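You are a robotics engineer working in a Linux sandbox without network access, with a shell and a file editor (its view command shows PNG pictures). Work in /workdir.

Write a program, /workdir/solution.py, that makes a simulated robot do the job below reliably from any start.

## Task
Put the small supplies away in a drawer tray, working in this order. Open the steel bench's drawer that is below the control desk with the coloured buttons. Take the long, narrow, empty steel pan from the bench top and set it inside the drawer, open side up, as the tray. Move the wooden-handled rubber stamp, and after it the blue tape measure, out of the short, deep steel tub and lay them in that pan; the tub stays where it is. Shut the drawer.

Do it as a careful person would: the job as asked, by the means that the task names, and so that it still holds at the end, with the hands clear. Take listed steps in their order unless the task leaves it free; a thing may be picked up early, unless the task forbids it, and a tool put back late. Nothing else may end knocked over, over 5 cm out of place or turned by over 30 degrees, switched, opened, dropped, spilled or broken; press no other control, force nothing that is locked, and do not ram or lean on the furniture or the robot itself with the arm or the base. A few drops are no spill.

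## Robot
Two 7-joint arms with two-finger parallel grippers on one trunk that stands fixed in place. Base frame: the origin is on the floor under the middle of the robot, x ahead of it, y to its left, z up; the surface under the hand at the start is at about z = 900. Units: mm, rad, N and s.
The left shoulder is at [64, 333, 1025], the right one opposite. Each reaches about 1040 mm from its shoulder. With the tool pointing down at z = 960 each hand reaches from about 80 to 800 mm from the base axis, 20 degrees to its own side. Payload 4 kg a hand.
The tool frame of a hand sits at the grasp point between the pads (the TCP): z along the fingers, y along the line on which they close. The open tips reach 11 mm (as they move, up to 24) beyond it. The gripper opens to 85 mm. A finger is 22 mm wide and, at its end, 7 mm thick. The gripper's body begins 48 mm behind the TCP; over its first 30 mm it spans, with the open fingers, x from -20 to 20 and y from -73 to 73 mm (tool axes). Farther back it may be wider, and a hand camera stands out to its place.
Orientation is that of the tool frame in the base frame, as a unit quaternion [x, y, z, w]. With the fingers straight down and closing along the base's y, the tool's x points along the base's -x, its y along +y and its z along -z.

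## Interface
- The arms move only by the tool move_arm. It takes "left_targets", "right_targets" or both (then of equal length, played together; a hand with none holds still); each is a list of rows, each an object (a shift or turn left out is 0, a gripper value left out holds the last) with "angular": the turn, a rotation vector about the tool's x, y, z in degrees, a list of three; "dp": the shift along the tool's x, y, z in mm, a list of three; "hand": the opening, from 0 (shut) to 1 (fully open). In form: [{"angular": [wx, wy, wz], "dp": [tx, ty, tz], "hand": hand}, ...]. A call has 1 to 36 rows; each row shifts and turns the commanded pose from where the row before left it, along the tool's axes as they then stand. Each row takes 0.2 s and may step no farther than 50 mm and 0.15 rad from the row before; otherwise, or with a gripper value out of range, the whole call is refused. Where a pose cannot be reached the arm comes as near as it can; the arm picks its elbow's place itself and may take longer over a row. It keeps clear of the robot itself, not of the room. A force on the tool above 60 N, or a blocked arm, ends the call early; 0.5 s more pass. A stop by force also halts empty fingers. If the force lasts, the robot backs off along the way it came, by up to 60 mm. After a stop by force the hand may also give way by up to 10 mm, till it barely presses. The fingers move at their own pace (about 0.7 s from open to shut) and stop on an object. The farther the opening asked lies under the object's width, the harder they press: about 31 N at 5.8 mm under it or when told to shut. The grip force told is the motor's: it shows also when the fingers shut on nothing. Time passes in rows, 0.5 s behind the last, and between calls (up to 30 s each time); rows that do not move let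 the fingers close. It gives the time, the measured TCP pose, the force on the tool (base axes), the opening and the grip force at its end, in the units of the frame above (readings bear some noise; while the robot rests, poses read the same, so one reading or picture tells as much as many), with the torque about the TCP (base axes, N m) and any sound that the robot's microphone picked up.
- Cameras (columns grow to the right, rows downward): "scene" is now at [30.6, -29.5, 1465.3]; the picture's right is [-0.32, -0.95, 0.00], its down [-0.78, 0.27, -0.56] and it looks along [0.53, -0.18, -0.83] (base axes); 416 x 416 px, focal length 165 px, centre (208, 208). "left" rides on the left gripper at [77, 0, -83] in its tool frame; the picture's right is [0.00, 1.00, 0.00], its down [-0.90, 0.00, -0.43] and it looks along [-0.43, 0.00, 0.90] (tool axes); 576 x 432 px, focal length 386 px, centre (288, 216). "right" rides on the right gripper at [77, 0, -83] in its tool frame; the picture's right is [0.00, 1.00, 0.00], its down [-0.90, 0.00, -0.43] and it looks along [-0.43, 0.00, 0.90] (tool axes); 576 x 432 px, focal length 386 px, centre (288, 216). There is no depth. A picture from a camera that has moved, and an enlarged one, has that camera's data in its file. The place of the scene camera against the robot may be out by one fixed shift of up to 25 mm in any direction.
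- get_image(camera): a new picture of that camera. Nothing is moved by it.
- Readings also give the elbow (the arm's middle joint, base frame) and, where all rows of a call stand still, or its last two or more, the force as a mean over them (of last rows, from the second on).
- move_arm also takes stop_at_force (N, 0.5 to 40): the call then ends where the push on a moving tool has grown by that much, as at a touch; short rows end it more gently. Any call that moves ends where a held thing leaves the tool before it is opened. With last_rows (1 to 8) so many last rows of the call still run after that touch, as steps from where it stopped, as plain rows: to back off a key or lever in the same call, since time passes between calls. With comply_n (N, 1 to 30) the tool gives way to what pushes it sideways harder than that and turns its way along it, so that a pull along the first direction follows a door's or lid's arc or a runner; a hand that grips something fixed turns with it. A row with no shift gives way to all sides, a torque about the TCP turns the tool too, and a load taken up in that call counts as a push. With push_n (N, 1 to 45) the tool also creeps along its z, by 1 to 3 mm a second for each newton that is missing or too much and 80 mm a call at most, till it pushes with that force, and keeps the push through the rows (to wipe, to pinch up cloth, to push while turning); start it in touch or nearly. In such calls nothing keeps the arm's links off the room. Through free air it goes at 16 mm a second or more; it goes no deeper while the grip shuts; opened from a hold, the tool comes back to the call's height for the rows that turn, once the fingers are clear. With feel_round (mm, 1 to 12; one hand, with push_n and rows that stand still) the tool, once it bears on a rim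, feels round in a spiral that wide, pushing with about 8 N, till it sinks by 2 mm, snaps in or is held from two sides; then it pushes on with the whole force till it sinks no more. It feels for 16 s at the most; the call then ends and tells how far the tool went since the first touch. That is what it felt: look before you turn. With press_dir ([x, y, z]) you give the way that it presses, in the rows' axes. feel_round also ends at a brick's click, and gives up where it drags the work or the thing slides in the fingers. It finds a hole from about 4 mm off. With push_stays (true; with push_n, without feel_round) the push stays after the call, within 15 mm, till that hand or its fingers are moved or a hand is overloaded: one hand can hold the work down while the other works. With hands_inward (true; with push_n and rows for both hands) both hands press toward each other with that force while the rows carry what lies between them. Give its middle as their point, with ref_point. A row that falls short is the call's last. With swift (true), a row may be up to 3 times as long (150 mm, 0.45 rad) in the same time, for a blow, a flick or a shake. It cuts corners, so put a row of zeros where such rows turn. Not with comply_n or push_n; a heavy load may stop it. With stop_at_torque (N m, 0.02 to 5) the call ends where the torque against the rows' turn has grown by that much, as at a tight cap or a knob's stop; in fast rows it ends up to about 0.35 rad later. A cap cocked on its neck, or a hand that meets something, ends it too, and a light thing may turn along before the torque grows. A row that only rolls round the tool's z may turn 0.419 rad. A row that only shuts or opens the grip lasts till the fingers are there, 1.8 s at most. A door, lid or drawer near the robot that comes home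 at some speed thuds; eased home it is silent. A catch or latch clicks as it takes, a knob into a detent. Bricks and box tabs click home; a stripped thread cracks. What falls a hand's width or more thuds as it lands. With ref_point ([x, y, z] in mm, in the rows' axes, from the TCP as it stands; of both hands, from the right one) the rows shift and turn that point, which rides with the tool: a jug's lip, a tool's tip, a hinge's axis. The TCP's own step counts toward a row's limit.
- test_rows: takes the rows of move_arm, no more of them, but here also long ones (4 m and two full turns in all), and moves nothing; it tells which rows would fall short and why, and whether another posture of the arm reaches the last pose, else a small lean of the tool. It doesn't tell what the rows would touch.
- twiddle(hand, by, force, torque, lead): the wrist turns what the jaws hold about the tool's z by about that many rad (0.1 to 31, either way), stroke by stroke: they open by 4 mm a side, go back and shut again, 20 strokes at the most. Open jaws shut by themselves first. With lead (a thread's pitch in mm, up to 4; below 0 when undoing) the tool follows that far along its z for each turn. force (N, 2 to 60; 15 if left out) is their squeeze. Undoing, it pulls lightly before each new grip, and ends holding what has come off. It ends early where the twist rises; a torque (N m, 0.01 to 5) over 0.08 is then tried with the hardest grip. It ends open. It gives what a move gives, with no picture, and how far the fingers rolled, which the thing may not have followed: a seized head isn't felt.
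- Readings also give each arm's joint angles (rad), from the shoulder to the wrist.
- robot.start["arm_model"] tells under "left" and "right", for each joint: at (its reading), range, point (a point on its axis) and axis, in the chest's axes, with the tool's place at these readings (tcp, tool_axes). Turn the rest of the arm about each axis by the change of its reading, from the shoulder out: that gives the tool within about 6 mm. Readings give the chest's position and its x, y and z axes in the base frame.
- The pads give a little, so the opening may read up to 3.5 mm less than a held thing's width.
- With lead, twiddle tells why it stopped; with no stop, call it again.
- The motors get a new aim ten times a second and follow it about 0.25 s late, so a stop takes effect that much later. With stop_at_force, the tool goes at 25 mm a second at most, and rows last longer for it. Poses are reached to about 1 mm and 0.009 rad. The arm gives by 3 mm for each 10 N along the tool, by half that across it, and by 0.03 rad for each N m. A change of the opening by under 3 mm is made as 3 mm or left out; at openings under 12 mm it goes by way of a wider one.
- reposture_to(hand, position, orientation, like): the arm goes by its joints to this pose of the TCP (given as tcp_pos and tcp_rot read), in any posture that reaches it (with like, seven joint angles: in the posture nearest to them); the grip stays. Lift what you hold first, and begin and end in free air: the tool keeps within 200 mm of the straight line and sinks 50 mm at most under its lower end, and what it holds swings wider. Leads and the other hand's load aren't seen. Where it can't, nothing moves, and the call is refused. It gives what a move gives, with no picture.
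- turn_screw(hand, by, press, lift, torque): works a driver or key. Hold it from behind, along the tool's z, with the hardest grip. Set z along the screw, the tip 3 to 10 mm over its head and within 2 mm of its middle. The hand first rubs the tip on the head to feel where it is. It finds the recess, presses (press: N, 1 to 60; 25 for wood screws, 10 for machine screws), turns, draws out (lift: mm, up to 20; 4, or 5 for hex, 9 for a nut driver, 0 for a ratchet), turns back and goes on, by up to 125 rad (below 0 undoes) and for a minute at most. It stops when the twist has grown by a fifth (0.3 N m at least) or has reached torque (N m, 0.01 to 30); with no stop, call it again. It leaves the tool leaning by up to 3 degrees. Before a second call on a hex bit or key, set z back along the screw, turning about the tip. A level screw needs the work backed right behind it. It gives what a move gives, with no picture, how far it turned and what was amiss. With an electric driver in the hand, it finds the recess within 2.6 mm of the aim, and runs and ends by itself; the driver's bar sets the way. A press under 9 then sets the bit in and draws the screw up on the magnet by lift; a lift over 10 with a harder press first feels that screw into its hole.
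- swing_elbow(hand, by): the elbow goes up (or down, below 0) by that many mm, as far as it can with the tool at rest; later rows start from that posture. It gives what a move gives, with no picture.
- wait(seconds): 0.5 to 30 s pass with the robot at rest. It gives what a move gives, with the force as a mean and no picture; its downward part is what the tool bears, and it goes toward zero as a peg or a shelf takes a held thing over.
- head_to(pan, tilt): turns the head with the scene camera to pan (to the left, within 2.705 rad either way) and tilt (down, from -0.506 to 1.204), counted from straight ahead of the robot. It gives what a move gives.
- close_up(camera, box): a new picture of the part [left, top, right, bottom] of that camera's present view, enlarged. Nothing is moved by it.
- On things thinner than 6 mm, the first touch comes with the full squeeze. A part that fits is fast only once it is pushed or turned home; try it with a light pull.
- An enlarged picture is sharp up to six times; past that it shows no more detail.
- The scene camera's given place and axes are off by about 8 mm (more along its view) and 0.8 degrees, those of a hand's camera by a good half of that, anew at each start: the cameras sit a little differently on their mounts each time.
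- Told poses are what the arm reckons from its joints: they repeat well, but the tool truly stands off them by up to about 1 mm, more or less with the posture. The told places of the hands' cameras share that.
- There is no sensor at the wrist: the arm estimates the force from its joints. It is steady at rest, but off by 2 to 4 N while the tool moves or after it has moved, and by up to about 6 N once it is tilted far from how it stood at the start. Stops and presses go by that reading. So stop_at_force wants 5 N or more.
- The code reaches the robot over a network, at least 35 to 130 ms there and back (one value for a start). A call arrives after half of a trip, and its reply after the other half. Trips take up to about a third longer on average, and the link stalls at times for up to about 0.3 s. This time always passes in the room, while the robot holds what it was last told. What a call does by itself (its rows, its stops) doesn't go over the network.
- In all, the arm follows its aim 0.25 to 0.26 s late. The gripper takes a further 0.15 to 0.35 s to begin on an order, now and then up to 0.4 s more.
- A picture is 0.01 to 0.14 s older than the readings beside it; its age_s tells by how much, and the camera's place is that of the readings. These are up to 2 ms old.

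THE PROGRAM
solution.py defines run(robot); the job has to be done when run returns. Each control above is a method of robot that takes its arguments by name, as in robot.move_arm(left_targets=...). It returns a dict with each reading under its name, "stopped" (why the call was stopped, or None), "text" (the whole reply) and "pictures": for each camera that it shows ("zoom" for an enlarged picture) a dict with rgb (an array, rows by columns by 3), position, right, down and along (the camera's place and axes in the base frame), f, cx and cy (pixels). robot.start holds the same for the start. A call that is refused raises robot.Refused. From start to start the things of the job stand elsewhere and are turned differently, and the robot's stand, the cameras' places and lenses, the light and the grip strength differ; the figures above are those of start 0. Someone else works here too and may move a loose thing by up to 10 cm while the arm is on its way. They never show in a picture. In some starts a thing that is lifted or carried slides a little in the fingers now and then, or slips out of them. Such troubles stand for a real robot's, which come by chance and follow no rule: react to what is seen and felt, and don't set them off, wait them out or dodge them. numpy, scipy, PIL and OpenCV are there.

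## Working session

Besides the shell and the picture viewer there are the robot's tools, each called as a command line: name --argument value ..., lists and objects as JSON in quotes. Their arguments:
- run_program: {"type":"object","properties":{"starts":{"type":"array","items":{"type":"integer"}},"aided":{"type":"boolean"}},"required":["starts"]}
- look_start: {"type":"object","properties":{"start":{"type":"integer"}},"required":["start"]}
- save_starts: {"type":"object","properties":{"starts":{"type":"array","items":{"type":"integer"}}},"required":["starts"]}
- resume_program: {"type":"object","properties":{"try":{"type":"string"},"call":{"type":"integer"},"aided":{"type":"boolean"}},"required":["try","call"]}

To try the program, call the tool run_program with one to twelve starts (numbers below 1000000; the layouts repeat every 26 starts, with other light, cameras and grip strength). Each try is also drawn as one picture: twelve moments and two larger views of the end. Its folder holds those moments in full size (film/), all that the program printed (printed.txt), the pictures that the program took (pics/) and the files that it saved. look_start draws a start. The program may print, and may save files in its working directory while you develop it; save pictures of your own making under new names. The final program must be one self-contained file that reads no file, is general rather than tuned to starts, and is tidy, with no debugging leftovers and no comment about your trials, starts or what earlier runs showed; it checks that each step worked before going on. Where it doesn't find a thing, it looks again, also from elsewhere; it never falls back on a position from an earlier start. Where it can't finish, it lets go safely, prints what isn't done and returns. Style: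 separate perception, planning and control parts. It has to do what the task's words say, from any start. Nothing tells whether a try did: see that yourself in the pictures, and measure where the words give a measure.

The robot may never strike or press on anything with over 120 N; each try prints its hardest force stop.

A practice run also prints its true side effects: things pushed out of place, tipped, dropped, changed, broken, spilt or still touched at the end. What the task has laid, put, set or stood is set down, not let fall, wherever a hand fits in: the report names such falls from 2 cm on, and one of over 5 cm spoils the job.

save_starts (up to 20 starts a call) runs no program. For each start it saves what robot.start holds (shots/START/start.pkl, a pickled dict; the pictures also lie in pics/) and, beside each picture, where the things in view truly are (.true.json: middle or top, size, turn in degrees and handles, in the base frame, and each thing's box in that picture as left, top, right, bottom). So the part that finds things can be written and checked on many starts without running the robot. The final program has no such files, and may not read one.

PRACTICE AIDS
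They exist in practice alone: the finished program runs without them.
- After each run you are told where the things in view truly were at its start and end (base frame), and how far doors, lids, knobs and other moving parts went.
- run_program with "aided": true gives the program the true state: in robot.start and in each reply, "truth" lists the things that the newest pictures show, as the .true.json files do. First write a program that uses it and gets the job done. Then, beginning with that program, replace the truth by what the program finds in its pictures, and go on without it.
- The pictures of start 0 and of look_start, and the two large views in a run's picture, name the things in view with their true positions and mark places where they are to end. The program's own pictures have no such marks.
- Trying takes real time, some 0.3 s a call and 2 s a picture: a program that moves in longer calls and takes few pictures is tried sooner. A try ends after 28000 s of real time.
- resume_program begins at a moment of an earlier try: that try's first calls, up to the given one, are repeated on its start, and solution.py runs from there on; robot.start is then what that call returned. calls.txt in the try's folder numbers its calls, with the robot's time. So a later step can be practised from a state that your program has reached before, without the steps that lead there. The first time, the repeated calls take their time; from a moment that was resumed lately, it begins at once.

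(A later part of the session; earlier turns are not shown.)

```bash
cd /workdir && cat dev/p3_control.py dev/p4_job.py | head -c 29000
```

```text
# ======================================================================================
# Control
# ======================================================================================

class Arms:
    """The robot's calls and readings in terms of tool poses, postures and pictures."""

    def __init__(self, robot, kinematics):
        self.robot, self.kinematics, self.state = robot, kinematics, dict(robot.start)
        self.aims = {side: self.tool(side) for side in SIDES}
        self.mounts = {side: find_mount([robot.start['pictures'][side]], self.width(side)) for side in SIDES}

    def call(self, name, **arguments):
        try:
            reply = getattr(self.robot, name)(**arguments)
        except self.robot.Refused as refusal:
            raise Trouble(f'the robot refused {name}: {refusal}') from refusal
        self.state.update(reply)
        return reply

    def tool(self, side):
        return pose(Rotation.from_quat(self.state[f'{side}_tcp_rot']).as_matrix(), self.state[f'{side}_tcp_pos'])

    def width(self, side):
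        return self.state[f'{side}_gripper_width']

    def force(self, side):
        return np.array(self.state[f'{side}_force'], float)

    def postures(self):
        return {side: np.array(self.state[f'{side}_joint angles'], float) for side in SIDES}

    def away_from(self, side, posture):
        return self.kinematics[side].apart(self.postures()[side], posture)

    def rows(self, side, targets, step):
        """Rows that lead from the hand's last aim through the targets in straight moves, and the poses they reach."""
        poses = [self.aims[side]]
        for target in targets:
            poses += list(between(poses[-1][None], target[None], step, min(step / 250, 0.14))[:, 0])
        changes = np.linalg.inv(poses[:-1]) @ poses[1:]
        turns = np.degrees(Rotation.from_matrix(changes[:, :3, :3]).as_rotvec())
        return [{'dp': change[:3, 3].tolist(), 'angular': angles.tolist()} for change, angles in zip(changes, turns)], poses[1:]

    def can_reach(self, side, targets):
        rows = self.rows(side, targets, 1000)[0]
        if len(rows) > 36:
            return self.can_reach(side, targets[:-1])
        return not any('fall short' in key for key in self.robot.test_rows(**{f'{side}_targets': rows}))

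    def move(self, side, *targets, step=30, **guards):
        """Moves the hand through the targets, `step` mm a row; tells whether it got there without a stop."""
        rows, poses = self.rows(side, targets, step)
        for first in range(0, len(rows), 36):
            reply = self.call('move_arm', **{f'{side}_targets': rows[first:first + 36]}, **guards)
            stopped = reply['stopped'] or any('out of reach' in key for key in reply)
            self.aims[side] = self.tool(side) if stopped or 'comply_n' in guards else poses[first:first + 36][-1]
            if stopped:
                return False
        return True

    def grip(self, side, opening):
        """Sets the fingers and gives the opening that they come to."""
        if opening == 0 or abs(opening - self.width(side)) > 2:
            if self.call('move_arm', **{f'{side}_targets': [{'hand': opening / WIDEST}]})['stopped']:
                self.aims[side] = self.tool(side)
        return self.width(side)

    def travel(self, side, route):
        """Takes the arm through these postures in short straight joint moves; tells whether it kept to them."""
        for first, last in zip(route, route[1:]):
            for posture in np.linspace(first, last, int(np.abs(last - first).max() / 0.7) + 2)[1:]:
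                tool = self.kinematics[side].forward(posture)[0][0]
                reply = self.call('reposture_to', hand=side, position=tool[:3, 3].tolist(), like=posture.tolist(),
                                  orientation=Rotation.from_matrix(tool[:3, :3]).as_quat().tolist())
                strayed = reply['stopped'] or self.away_from(side, posture) > 80
                self.aims[side] = self.tool(side) if strayed else tool
                if reply['stopped']:
                    raise Trouble(f'the {side} arm was stopped on its way')
                if strayed:
                    return False
        return True

    def hand_picture(self, side):
        shot = self.call('get_image', camera=side)['pictures'][side]
        told = np.column_stack([shot['right'], shot['down'], shot['along']])
        tool = pose(Rotation.from_matrix(told @ CAMERA_AXES).as_matrix(), self.tool(side)[:3, 3])
        place, axes = self.mounts[side]
        return Picture(shot, to_base(tool, place), axes @ tool[:3, :3].T, tool, self.width(side))

    def head_picture(self, direction=None):
        """A picture from the head, turned to (pan, tilt) first if these are given."""
        if direction is not None:
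            self.call('head_to', pan=float(direction[0]), tilt=float(np.clip(direction[1], -0.5, 1.2)))
        return Picture(self.call('get_image', camera='scene')['pictures']['scene'])

    def head_close_up(self, view, pixel, size):
        corner = np.clip(np.asarray(pixel) - size / 2, 0, view.size - size).astype(int)
        box = [*corner.tolist(), *(corner + size).tolist()]
        return Picture(self.call('close_up', camera='scene', box=box)['pictures']['zoom'])


# ======================================================================================
# The job
# ======================================================================================

class Mover:
    """Brings the arms to where a step begins; only one arm is out at a time."""

    def __init__(self, robot, scene):
        self.scene, self.planner = scene, Planner(robot.start, scene)
        self.arms = Arms(robot, self.planner.arms)

    def go(self, side, posture):
        for _ in range(3):
            if self.arms.away_from(side, posture) < 1:
                return
            route = self.planner.route(side, self.arms.postures(), posture, hand_balls(round(self.arms.width(side)), 14))
            if route is None:
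                raise Trouble(f'there is no free route for the {side} arm')
            if self.arms.travel(side, route):
                return
        raise Trouble(f'the {side} arm strayed from its route')

    def park(self, *sides):
        for side in sides:
            if self.arms.away_from(side, PARKED) > 50:
                self.go(side, PARKED)

    def begin(self, plans):
        """Goes to the beginning of the first plan that the robot confirms, and gives that plan."""
        reason = 'it is out of reach or hemmed in'
        for plan in plans[:5]:
            side, stroke = plan.side, plan.stroke
            try:
                self.park(OTHER[side])
                self.arms.grip(side, min(stroke.opening, self.arms.width(side)))
                self.go(side, plan.posture)
            except Trouble as trouble:
                reason = trouble
                continue
            if len(stroke.poses) == 1 or self.arms.can_reach(side, stroke.poses[1:]):
                self.arms.grip(side, stroke.opening)
                return plan
        raise Trouble(reason)

    def look(self, spot, distance, spread=1.0, earlier=()):
        """A hand camera's picture from above a spot, taken from another place than the earlier pictures."""
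        strokes = look_strokes(spot, distance, spread, [picture.place for picture in earlier])
        return self.arms.hand_picture(self.begin(self.planner.plans(strokes, self.arms.postures())).side)


class Surveyor:
    """Looks for things and keeps the scene up to date."""
    SURE_OUTLINE, SURE_SUPPLY = 0.42, 0.42

    def __init__(self, mover):
        self.mover, self.arms, self.scene = mover, mover.arms, mover.scene

    def rough_bench(self):
        """The bench's frame from the head's view of the control desk."""
        pan, tilt = self.arms.state['head pan, tilt']
        for direction in (None, (pan, 0.7), (pan + 0.9, 0.7), (pan - 0.9, 0.7)):
            view = self.arms.head_picture(direction)
            for pixel, _ in blobs(view, 'yellow', 15, 110)[:4]:
                if (frame := find_desk(self.arms.head_close_up(view, pixel, 150))) is not None:
                    return frame
            self.mover.park(*SIDES)
        raise Trouble('the control desk was not found')

    def find_bench(self):
        rough = self.scene.bench = self.rough_bench()
        overview = self.overview()
        for vessel in (TUB, PAN):
            self.scene.places[vessel] = self.glimpse(overview, vessel)
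        pictures = []
        for along, out in ((-90, 100), (90, 100), (0, 150), (0, 30), (-170, 60), (170, 60)):
            picture = self.mover.look(to_base(self.scene.bench, (along, out, BAR_Z + 40)), 330, 0.4)
            if find_outline([picture], bench_outline(), rough, 90, 0.14).score > self.SURE_OUTLINE:
                pictures.append(picture)
                sighting = find_outline(pictures, bench_outline(), rough, 90, 0.14)
                if len(pictures) > 1 and sighting.score > self.SURE_OUTLINE:
                    self.scene.bench = sighting.frame
                    return
        raise Trouble("the drawer's handle was not found")

    def find_drawer(self):
        """Checks how far the drawer is out, and gives the picture; the hand's own measure is the finer one."""
        scene, pictures = self.scene, []
        for along in (0, -80, 80):
            spot = to_base(scene.drawer(), (along, -100 if scene.opening > 150 else 60, BAR_Z))
            pictures.append(self.mover.look(spot, 370, 0.4))

            def on_runners(places):
                return np.abs(to_local(scene.bench, places)[..., 0]) < 6

            sighting = find_outline(pictures[-1:], handle_outline(), scene.drawer(), 120, 0, on_runners)
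            if sighting.score > self.SURE_OUTLINE:
                seen = to_local(scene.bench, sighting.frame[:3, 3])[1]
                if abs(seen - scene.opening) > BAR_THICKNESS:
                    scene.slide_to(seen)
                return pictures[-1]
        raise Trouble("the drawer's handle was not found")

    def find_rolls(self, picture):
        scene, drawer = self.scene, self.scene.drawer()

        def free_floor(places):
            x, y, _ = np.moveaxis(to_local(drawer, places), -1, 0)
            free = (np.abs(x) < DRAWER_HALF_WIDTH - 50) & (y < FRONT_INSIDE - 50) & (y > BENCH_EDGE - scene.opening - 20)
            return free & np.all([np.hypot(x - a, y - b) > 90 for a, b, _ in scene.rolls] or [free], axis=0)

        scene.rolls = []
        for height in ROLL_HEIGHTS:
            guess = drawer @ upright(0, -200, DRAWER_FLOOR)
            sighting = find_outline([picture], roll_outline(height), guess, 240, 0, free_floor)
            if sighting.score > 0.35:
                scene.rolls.append((*to_local(drawer, sighting.frame[:3, 3])[:2], DRAWER_FLOOR + height))

    def fit_vessel(self, pictures, vessel, spot, reach):
        """The best fit of a vessel's rim near a spot, standing on the bench or, the pan, in the open drawer."""
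        scene, others = self.scene, [frame for thing, frame in self.scene.places.items() if thing in {PAN, TUB} - {vessel}]
        fits = [Sighting(np.eye(4), 0.0)]
        for level, side in ((BENCH_Z, -1), (DRAWER_FLOOR, 1)):
            def allowed(places):
                out = to_local(scene.bench, places)[..., 1] - BENCH_EDGE
                apart = [np.linalg.norm(places - frame[:3, 3], axis=-1) > 140 for frame in others]
                return np.all([side * out > -20, out < scene.opening, out > -480, *apart], axis=0)

            if side * (to_local(scene.bench, spot)[1] - BENCH_EDGE) > -reach / 2 and (
                    side < 0 or vessel is PAN and scene.opening > 100):
                fits.append(find_outline(pictures, rim_outline(vessel), upright(*spot[:2], level), reach, np.pi / 2, allowed))
        return max(fits, key=lambda fit: fit.score)

    def overview(self):
        """The head's picture of the bench, with the arms out of the way."""
        self.mover.park(*SIDES)
        middle = to_base(self.scene.bench, BENCH_MIDDLE)
        view = self.arms.head_picture((np.arctan2(middle[1], middle[0]), 0.75))
        return self.arms.head_close_up(view, view.project(middle), 170)

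    def glimpse(self, overview, vessel):
        return self.fit_vessel([overview], vessel, to_base(self.scene.bench, BENCH_MIDDLE), 440).frame

    def likely_spots(self, vessel):
        yield self.scene.places[vessel][:3, 3]
        yield self.glimpse(self.overview(), vessel)[:3, 3]
        yield from self.all_spots()

    def all_spots(self):
        """Spots that cover the open drawer and the front of the bench."""
        scene = self.scene
        yield to_base(scene.bench, (0, max(scene.opening / 2 - 45, 0), DRAWER_FLOOR))
        yield from to_base(scene.bench, [(x, y, BENCH_Z) for y in (-120, -280) for x in (200, -20, -260)])

    def find_vessel(self, vessel):
        """Finds a vessel with a hand's camera, and gives the picture that shows it whole."""
        for spot in self.likely_spots(vessel):
            for reach in (170, 40):
                try:
                    picture = self.mover.look(spot + vessel.height * UP, 310)
                except Trouble:
                    break
                sighting = self.fit_vessel([picture], vessel, spot, reach)
                if sighting.score < 0.75 * self.SURE_OUTLINE:
                    break
                spot, rim = sighting.frame[:3, 3], resample(vessel.ring(0, vessel.height), 10)[0]
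                if sighting.score > self.SURE_OUTLINE and picture.shows(to_base(sighting.frame, rim)).mean() > 0.7:
                    self.scene.places[vessel] = sighting.frame
                    return picture
        raise Trouble(f'the {vessel.name} was not found')

    def find_supply(self, supply, vessels):
        """Looks for a supply in these vessels, then in the drawer and on the bench; notes the other one if it is near."""
        scene = self.scene
        scene.places.pop(supply, None)
        for where in (*vessels, *self.all_spots()):
            try:
                if isinstance(where, Vessel):
                    first, spot = self.find_vessel(where), scene.places[where][:3, 3]
                else:
                    first, spot = self.mover.look(where + 40 * UP, 330), where
                spots = scene.supports(spot, 120 if isinstance(where, Vessel) else 220)
                sighting = find_supply([first], supply, spots)
                if sighting.score < 0.7 * self.SURE_SUPPLY:
                    continue
                middle = supply.middle(sighting.frame)
                second = self.mover.look(middle, 270, 0.6, [first])
            except Trouble:
                continue
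            sighting = find_supply([first, second], supply, scene.supports(middle, 60))
            if sighting.score < self.SURE_SUPPLY:
                sighting = find_supply([second], supply, scene.supports(middle, 130))
            if sighting.score > self.SURE_SUPPLY:
                scene.places[supply] = sighting.frame
                self.note_supply(STAMP if supply is TAPE else TAPE, [first, second], spots)
                return
        raise Trouble(f'the {supply.name} was not found')

    def note_supply(self, supply, pictures, spots):
        """Notes a supply if the pictures show it on these spots, and forgets it if it was there and they do not."""
        sighting, places = find_supply(pictures, supply, spots), self.scene.places
        if sighting.score > self.SURE_SUPPLY:
            places[supply] = sighting.frame
        elif supply in places and np.linalg.norm(spots - places[supply][:3, 3], axis=1).min() < 40:
            del places[supply]

    def refit(self, side, thing):
        """The score of a thing near its known place in a new picture from this hand, and how far off it is."""
        picture, frame = self.arms.hand_picture(side), self.scene.places[thing]
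        if isinstance(thing, Vessel):
            sighting = find_outline([picture], rim_outline(thing), frame, 105, 0.3)
        else:
            sighting = follow_supply([picture], thing, frame)
        return sighting.score, gap(sighting.frame, frame)[0]

    def is_still_there(self, side, thing):
        score, shift = self.refit(side, thing)
        return score > 0.4 and shift < 7

    def is_elsewhere(self, side, thing):
        score, shift = self.refit(side, thing)
        return score > 0.6 and shift > 20


class Job:
    """The steps of the job; each is tried again from a fresh look until a picture shows that it is done."""
    TRIES = 6

    def __init__(self, robot):
        self.scene = Scene()
        self.mover = Mover(robot, self.scene)
        self.arms, self.planner, self.surveyor = self.mover.arms, self.mover.planner, Surveyor(self.mover)

    def until(self, done, look, act):
        reason = 'it did not stay as it was left'
        for _ in range(self.TRIES):
            if done():
                return
            try:
                act()
            except Trouble as trouble:
                reason = trouble
                print(f'Trying again, as {trouble}.')
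            look()
        if not done():
            raise Trouble(reason)

    # ---- The drawer

    def open_drawer(self):
        scene = self.scene
        self.surveyor.find_bench()
        widest = scene.widest_opening()
        enough = max(min(widest - 8, 270), PAN.width + BENCH_EDGE - FRONT_INSIDE + 12)

        def look():
            picture = self.surveyor.find_drawer()
            if scene.opening > enough:
                self.surveyor.find_rolls(picture)

        self.until(lambda: scene.opening > enough, look, lambda: self.slide_drawer(widest))

    def shut_drawer(self):
        self.check_pan()
        self.until(lambda: self.scene.opening < 4, self.surveyor.find_drawer, lambda: self.slide_drawer(0))

    def slide_drawer(self, target):
        scene, arms = self.scene, self.arms
        plan = self.mover.begin(self.planner.plans(slide_strokes(scene, target), arms.postures(), DRAWER))
        side, (hover, grasp, end, _) = plan.side, plan.stroke.poses
        outward, before = scene.bench[:3, 1], scene.opening

        def opening():
            return before + (arms.tool(side) - grasp)[:3, 3] @ outward

        def slide(distance, **how):
            return arms.move(side, shifted(arms.aims[side], distance * outward), **how)

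        try:
            if not arms.move(side, grasp, stop_at_force=12) or abs(arms.grip(side, 0) - BAR_THICKNESS) > 4:
                raise Trouble('the handle was missed')
            goal = before + (end - grasp)[:3, 3] @ outward
            way = np.sign(goal - before)
            going = abs(goal - before) < 25 or slide(goal - before - 20 * way, step=15, comply_n=8)
            if going and goal > 1:
                slide(goal - opening() + 0.2 * max(-way * arms.force(side) @ outward, 0) * way, step=5)
            elif going:
                limit = min(abs(arms.force(side) @ outward) + 14, 48)
                going = slide(8 - opening(), step=4) and slide(-9, step=1)
                while going and opening() > -6 and arms.force(side) @ outward < limit:
                    going = slide(-4, step=1)
            scene.slide_to(max(opening(), 0))
        finally:
            if np.linalg.norm(arms.force(side)) > 6:
                arms.move(side, shifted(arms.aims[side], 0.15 * arms.force(side)), step=3)
            arms.grip(side, plan.stroke.parting)
            arms.move(side, backed(arms.aims[side], 65), step=15)

    # ---- The pan and the supplies

    def set_pan(self):
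        self.surveyor.find_vessel(TUB)
        self.surveyor.find_vessel(PAN)
        self.until(self.scene.pan_is_stowed, lambda: self.surveyor.find_vessel(PAN),
                   lambda: self.carry(PAN, pan_plans(self.planner, self.arms.postures())))

    def stow(self, supply):
        scene, surveyor = self.scene, self.surveyor

        def look():
            if not is_low(scene.places[supply]):
                surveyor.find_vessel(PAN)
            surveyor.find_supply(supply, (PAN, TUB) if is_low(scene.places[supply]) else (TUB, PAN))

        surveyor.find_supply(supply, (TUB, PAN))
        self.until(lambda: scene.is_in_pan(supply), look,
                   lambda: self.carry(supply, supply_plans(self.planner, self.arms.postures(), supply)))

    def check_pan(self):
        """Stows again what the last look did not show in the pan."""
        for supply in (STAMP, TAPE):
            if supply not in self.scene.places or not self.scene.is_in_pan(supply):
                self.stow(supply)

    def carry(self, thing, plans):
        """Picks a thing up, carries it and sets it down; if it cannot be set down there, it is put back."""
        plan = self.mover.begin(plans)
        arms, side, stroke = self.arms, plan.side, plan.stroke
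        lead, path, away = np.split(np.array(stroke.poses), [stroke.grip, stroke.release + 1])
        goal = path[-1] @ stroke.hold
        self.pick(side, thing, stroke)
        passed = 0
        while passed < len(path) - 2 and arms.move(side, path[passed + 1], step=20 if passed else 12):
            passed += 1
        arrived = (passed == len(path) - 2
                   and not (thing is not PAN and is_low(goal) and self.surveyor.is_elsewhere(side, PAN))
                   and self.set_down(side, path[-1]))
        if arms.width(side) < stroke.width / 3:
            self.scene.places[thing] = arms.tool(side) @ stroke.hold
            arms.move(side, shifted(arms.aims[side], max(lead[0][2, 3] - arms.aims[side][2, 3], 0) * UP))
            raise Trouble(f'the {thing.name} slipped out')
        if not arrived:
            arms.move(side, *path[max(passed, 1):0:-1], step=15)
            self.set_down(side, path[0])
            self.let_go(side, stroke.parting, *lead[::-1])
            raise Trouble(f'the {thing.name} could not be set down')
        self.scene.places[thing] = goal
        self.let_go(side, stroke.parting, *away)

    def pick(self, side, thing, stroke):
        arms, poses = self.arms, stroke.poses
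        for index in range(1, stroke.grip + 1):
            if not self.surveyor.is_still_there(side, thing):
                reason = f'the {thing.name} is not where it was'
            elif not arms.move(side, poses[index], stop_at_force=9) and gap(arms.tool(side), poses[index])[0] > 5:
                reason = f'the hand met something on its way to the {thing.name}'
            elif index == stroke.grip and abs(arms.grip(side, 0) - stroke.width) > 6:
                reason = f'the grip missed the {thing.name}'
            else:
                continue
            self.let_go(side, stroke.opening, *poses[index - 1::-1])
            raise Trouble(reason)

    def set_down(self, side, goal):
        """Lowers the load till it bears, and tells whether that was near the goal's height."""
        def height():
            return self.arms.tool(side)[2, 3] - goal[2, 3]

        for force in (7, 12):
            if height() > 4:
                self.arms.move(side, shifted(goal, -8 * UP), stop_at_force=force)
        return height() < 35

    def let_go(self, side, opening, *way_out):
        self.arms.grip(side, opening)
        self.arms.move(side, *way_out, step=15)


def run(robot):
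    job = Job(robot)
    steps = [('open the drawer', job.open_drawer), ('set the pan in the drawer', job.set_pan),
             ('lay the stamp in the pan', lambda: job.stow(STAMP)),
             ('lay the tape measure in the pan', lambda: job.stow(TAPE)), ('shut the drawer', job.shut_drawer)]
    try:
        while steps:
            steps[0][1]()
            steps.pop(0)
    except Trouble as trouble:
        print(f'Stopped, as {trouble}. Not done: {", ".join(name for name, _ in steps)}.')
    try:
        job.mover.park(*SIDES)
    except Trouble as trouble:
        print(f'The arms are not parked, as {trouble}.')
```

```bash
cd /workdir && cat dev/p3_control.py dev/p4_job.py | tail -c +29001; cat dev/dbg.py; cat dev/post.py
```

```text
# ---------------- development logging (not part of the final file)
import pickle as _pk, time as _tm, traceback as _tb
_LOG=open('log.txt','w'); _T={}; _N=[0]; _J=[None]; _T0=_tm.time()
def _log(*a):
    t=_J[0].state.get('t',0) if _J[0] else 0
    print(f'[{t:6.1f} #{_N[0]}]',*a,file=_LOG,flush=True)
def _r(v,n=1): return np.round(np.asarray(v,float),n).tolist()
_call=Arms.call
def call(self,name,**k):
    _J[0]=self
    if not _T:
        for t in self.state.get('truth') or []: _T[t['name']]=t
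    try: r=_call(self,name,**k)
    except Trouble as e:
        _log(name,'REFUSED',e); raise
    _N[0]+=1
    for t in r.get('truth') or []: _T[t['name']]=t
    if name=='move_arm':
        s='left' if 'left_targets' in k else 'right'; rows=k[s+'_targets']
        _log('  move',s,len(rows),rows[0].get('hand',''),{a:b for a,b in k.items() if 'targets' not in a},'tcp',r[s+'_tcp_pos'],'F',r[s+'_force'],'w',r[s+'_gripper_width'],*(['g',r[s+'_grasp_force']] if rows[0].get('hand')==0 else []),(r['stopped'] or '')[:90],[f'{a}: {b}' for a,b in r.items() if 'reach' in a or 'sound' in a or 'hear' in a] or '')
    if name=='reposture_to':
        s=k['hand']; d=np.abs(np.array(r[s+'_joint angles'])-k['like']).max()
        if d>0.22 or r['stopped']: _log('  reposture',s,_r(k['like'],2),r[s+'_joint angles'],r['stopped'])
    return r
Arms.call=call
_PN=[0]
def _keep(fn):
    def w(self,*a,**k):
        p=fn(self,*a,**k); p.n=_PN[0]; _PN[0]+=1
        cv2.imwrite(f'p{p.n:02d}.jpg',p.rgb[...,::-1],[1,97])
        _pk.dump(dict(place=p.place,axes=p.axes,f=p.focal,centre=p.centre,clear=np.packbits(p.clear),truth=dict(_T),state={a:b for a,b in self.state.items() if a not in('pictures','truth','text')}),open(f'p{p.n:02d}.pkl','wb'))
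        return p
    return w
for _n in('hand_picture','head_picture','head_close_up'): setattr(Arms,_n,_keep(getattr(Arms,_n)))
_NAMES={'pan':'small steel pan','tub':'scrap tub','stamp':'rubber stamp','tape measure':'tape measure'}
def _err(name,f,mid,per):
    t=_T.get(_NAMES[name])
    if not t: return ''
    return f"err {_r(mid-t['centre'])} yaw {(np.degrees(yaw_of(f))-t['yaw']+per/2)%per-per/2:.1f} tilt {np.degrees(np.arccos(np.clip(f[2,2],-1,1))):.0f}/{t['tilt']}"
_CALLS=[]
def _rec(kind,pics,*a):
    _CALLS.append((kind,[p.n for p in pics],*a)); _pk.dump(_CALLS,open('fits.pkl','wb'))
_fo=find_outline
def find_outline(pics,outline,guess,reach,swing,allowed=None):
    t=_tm.process_time(); r=_fo(pics,outline,guess,reach,swing,allowed); z=outline[0][0][2]
    name={63:'pan',78:'tub',790:'handle' if len(outline)==2 else 'bench'}.get(z,'roll'); e=''
    if name in _NAMES: e=_err(name,r.frame,to_base(r.frame,(0,0,z/2+1)),180)
    elif name!='roll' and 'stationery drawer' in _T:
        d=_T['stationery drawer']; n=unit(d['axis']); f=upright(*d['handles'][0][:2],0,np.arctan2(n[1],n[0])-np.pi/2)
        e=f"err {_r(to_local(f,r.frame[:3,3])[:2])} yaw {np.degrees((yaw_of(r.frame)-yaw_of(f)+np.pi)%(2*np.pi)-np.pi):.2f} now {d['now']}"
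    _rec(name,pics,guess,reach,swing,r.frame,r.score)
    _log('outline',name,[p.n for p in pics],f'score {r.score:.2f}',_r(r.frame[:3,3]),e,f'{_tm.process_time()-t:.1f}s'); return r
find_outline=find_outline
_fs,_fl,_IN=find_supply,follow_supply,[0]
def find_supply(pics,sup,spots):
    t=_tm.process_time(); _IN[0]=1; r=_fs(pics,sup,spots); _IN[0]=0; _rec(sup.name,pics,spots.astype(np.float32),r.frame,r.score)
    _log('find',sup.name,[p.n for p in pics],f'score {r.score:.2f}',_r(sup.middle(r.frame)),_err(sup.name,r.frame,sup.middle(r.frame),180),f'{_tm.process_time()-t:.1f}s'); return r
def follow_supply(pics,sup,frame):
    r=_fl(pics,sup,frame)
    if not _IN[0]:
        _rec('follow '+sup.name,pics,frame,r.frame,r.score); _log('follow',sup.name,[p.n for p in pics],f'score {r.score:.2f}',_r(r.frame[:3,3]-frame[:3,3]),_err(sup.name,r.frame,sup.middle(r.frame),180))
    return r
_fd=find_desk
def find_desk(p):
    r=_fd(p); _log('desk',p.n,None if r is None else (_r(r[:2,3]),round(np.degrees(yaw_of(r)),1))); return r
_pl=Planner.plans
def plans(self,strokes,postures,handled=None):
    t=_tm.process_time(); r=_pl(self,strokes,postures,handled)
    if r:
        p=r[0]; s=p.stroke; g=s.poses[s.grip]
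        _log('plans',getattr(handled,'name',handled),len(strokes),len(r),p.side,f'cost {p.cost:.2f} ({s.cost:.2f})',_r(p.posture,2),'grip',_r(g[:3,3],0),f'tilt {np.degrees(np.arccos(-g[2,2])):.0f} w {s.width}','end',_r(s.poses[s.release][:3,3],0),f'gap {self.hand_gap(s,handled,12):.1f}',f'{_tm.process_time()-t:.1f}s')
    else: _log('plans',getattr(handled,'name',handled),len(strokes),'NONE',f'{_tm.process_time()-t:.1f}s')
    return r
Planner.plans=plans
_ro=Planner.route
def route(self,*a):
    t=_tm.process_time(); r=_ro(self,*a)
    if r is None or len(r)>2: _log('route',a[0],None if r is None else len(r),f'{_tm.process_time()-t:.1f}s')
    return r
Planner.route=route
_cr=Arms.can_reach
def can_reach(self,*a):
    r=_cr(self,*a); _N[0]+=1
    if not r: _log('test_rows: falls short')
    return r
Arms.can_reach=can_reach
_print=print
def print(*a,**k):
    if 'file' not in k: _log('PRINT',*a)
    _print(*a,**k)
_run=run
def run(robot):
    try: _run(robot)
    except Exception:
        _log(_tb.format_exc()); raise
    finally: _print(f'wall {_tm.time()-_T0:.0f}s cpu {_tm.process_time():.0f}s pics {_PN[0]}')
def posture(x,K,h,poses,seed=0):
    k=K[h]; q0=np.array(x.last[h+'_joint angles']); rng=np.random.default_rng(seed)
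    q,ok=k.solve(rng.uniform(k.low,k.high,(600,7)),*poses[0],margin=0.1); q=q[ok]; s=q.copy(); m=np.minimum(q-k.low,k.high-q).min(1); el=k.forward(q)[2][:,3,2]
    for (p0,R0),(p,R) in zip(poses,poses[1:]):
        rv=Rot.from_matrix(R0.T@R).as_rotvec()
        for t in np.linspace(0,1,12)[1:]:
            q,ok=k.solve(q,p0+t*(p-p0),R0@Rot.from_rotvec(rv*t).as_matrix(),rounds=8)
            q,s,m,el=q[ok],s[ok],m[ok],el[ok]; m=np.minimum(m,np.minimum(q-k.low,k.high-q).min(1)); el=np.minimum(el,k.forward(q)[2][:,3,2])
    c=np.abs(s-q0).sum(1)*0.2-3*np.minimum(m,0.4)-el/100; i=c.argmin(); print('posture',s[i].round(2),m[i],el[i])
    r=x.note(x.r.reposture_to(hand=h,position=list(map(float,poses[0][0])),orientation=Rot.from_matrix(poses[0][1]).as_quat().tolist(),like=s[i].tolist()))
    print('  ->',r[h+'_joint angles'],r[h+'_tcp_pos'],r['t'],r['stopped'])
```

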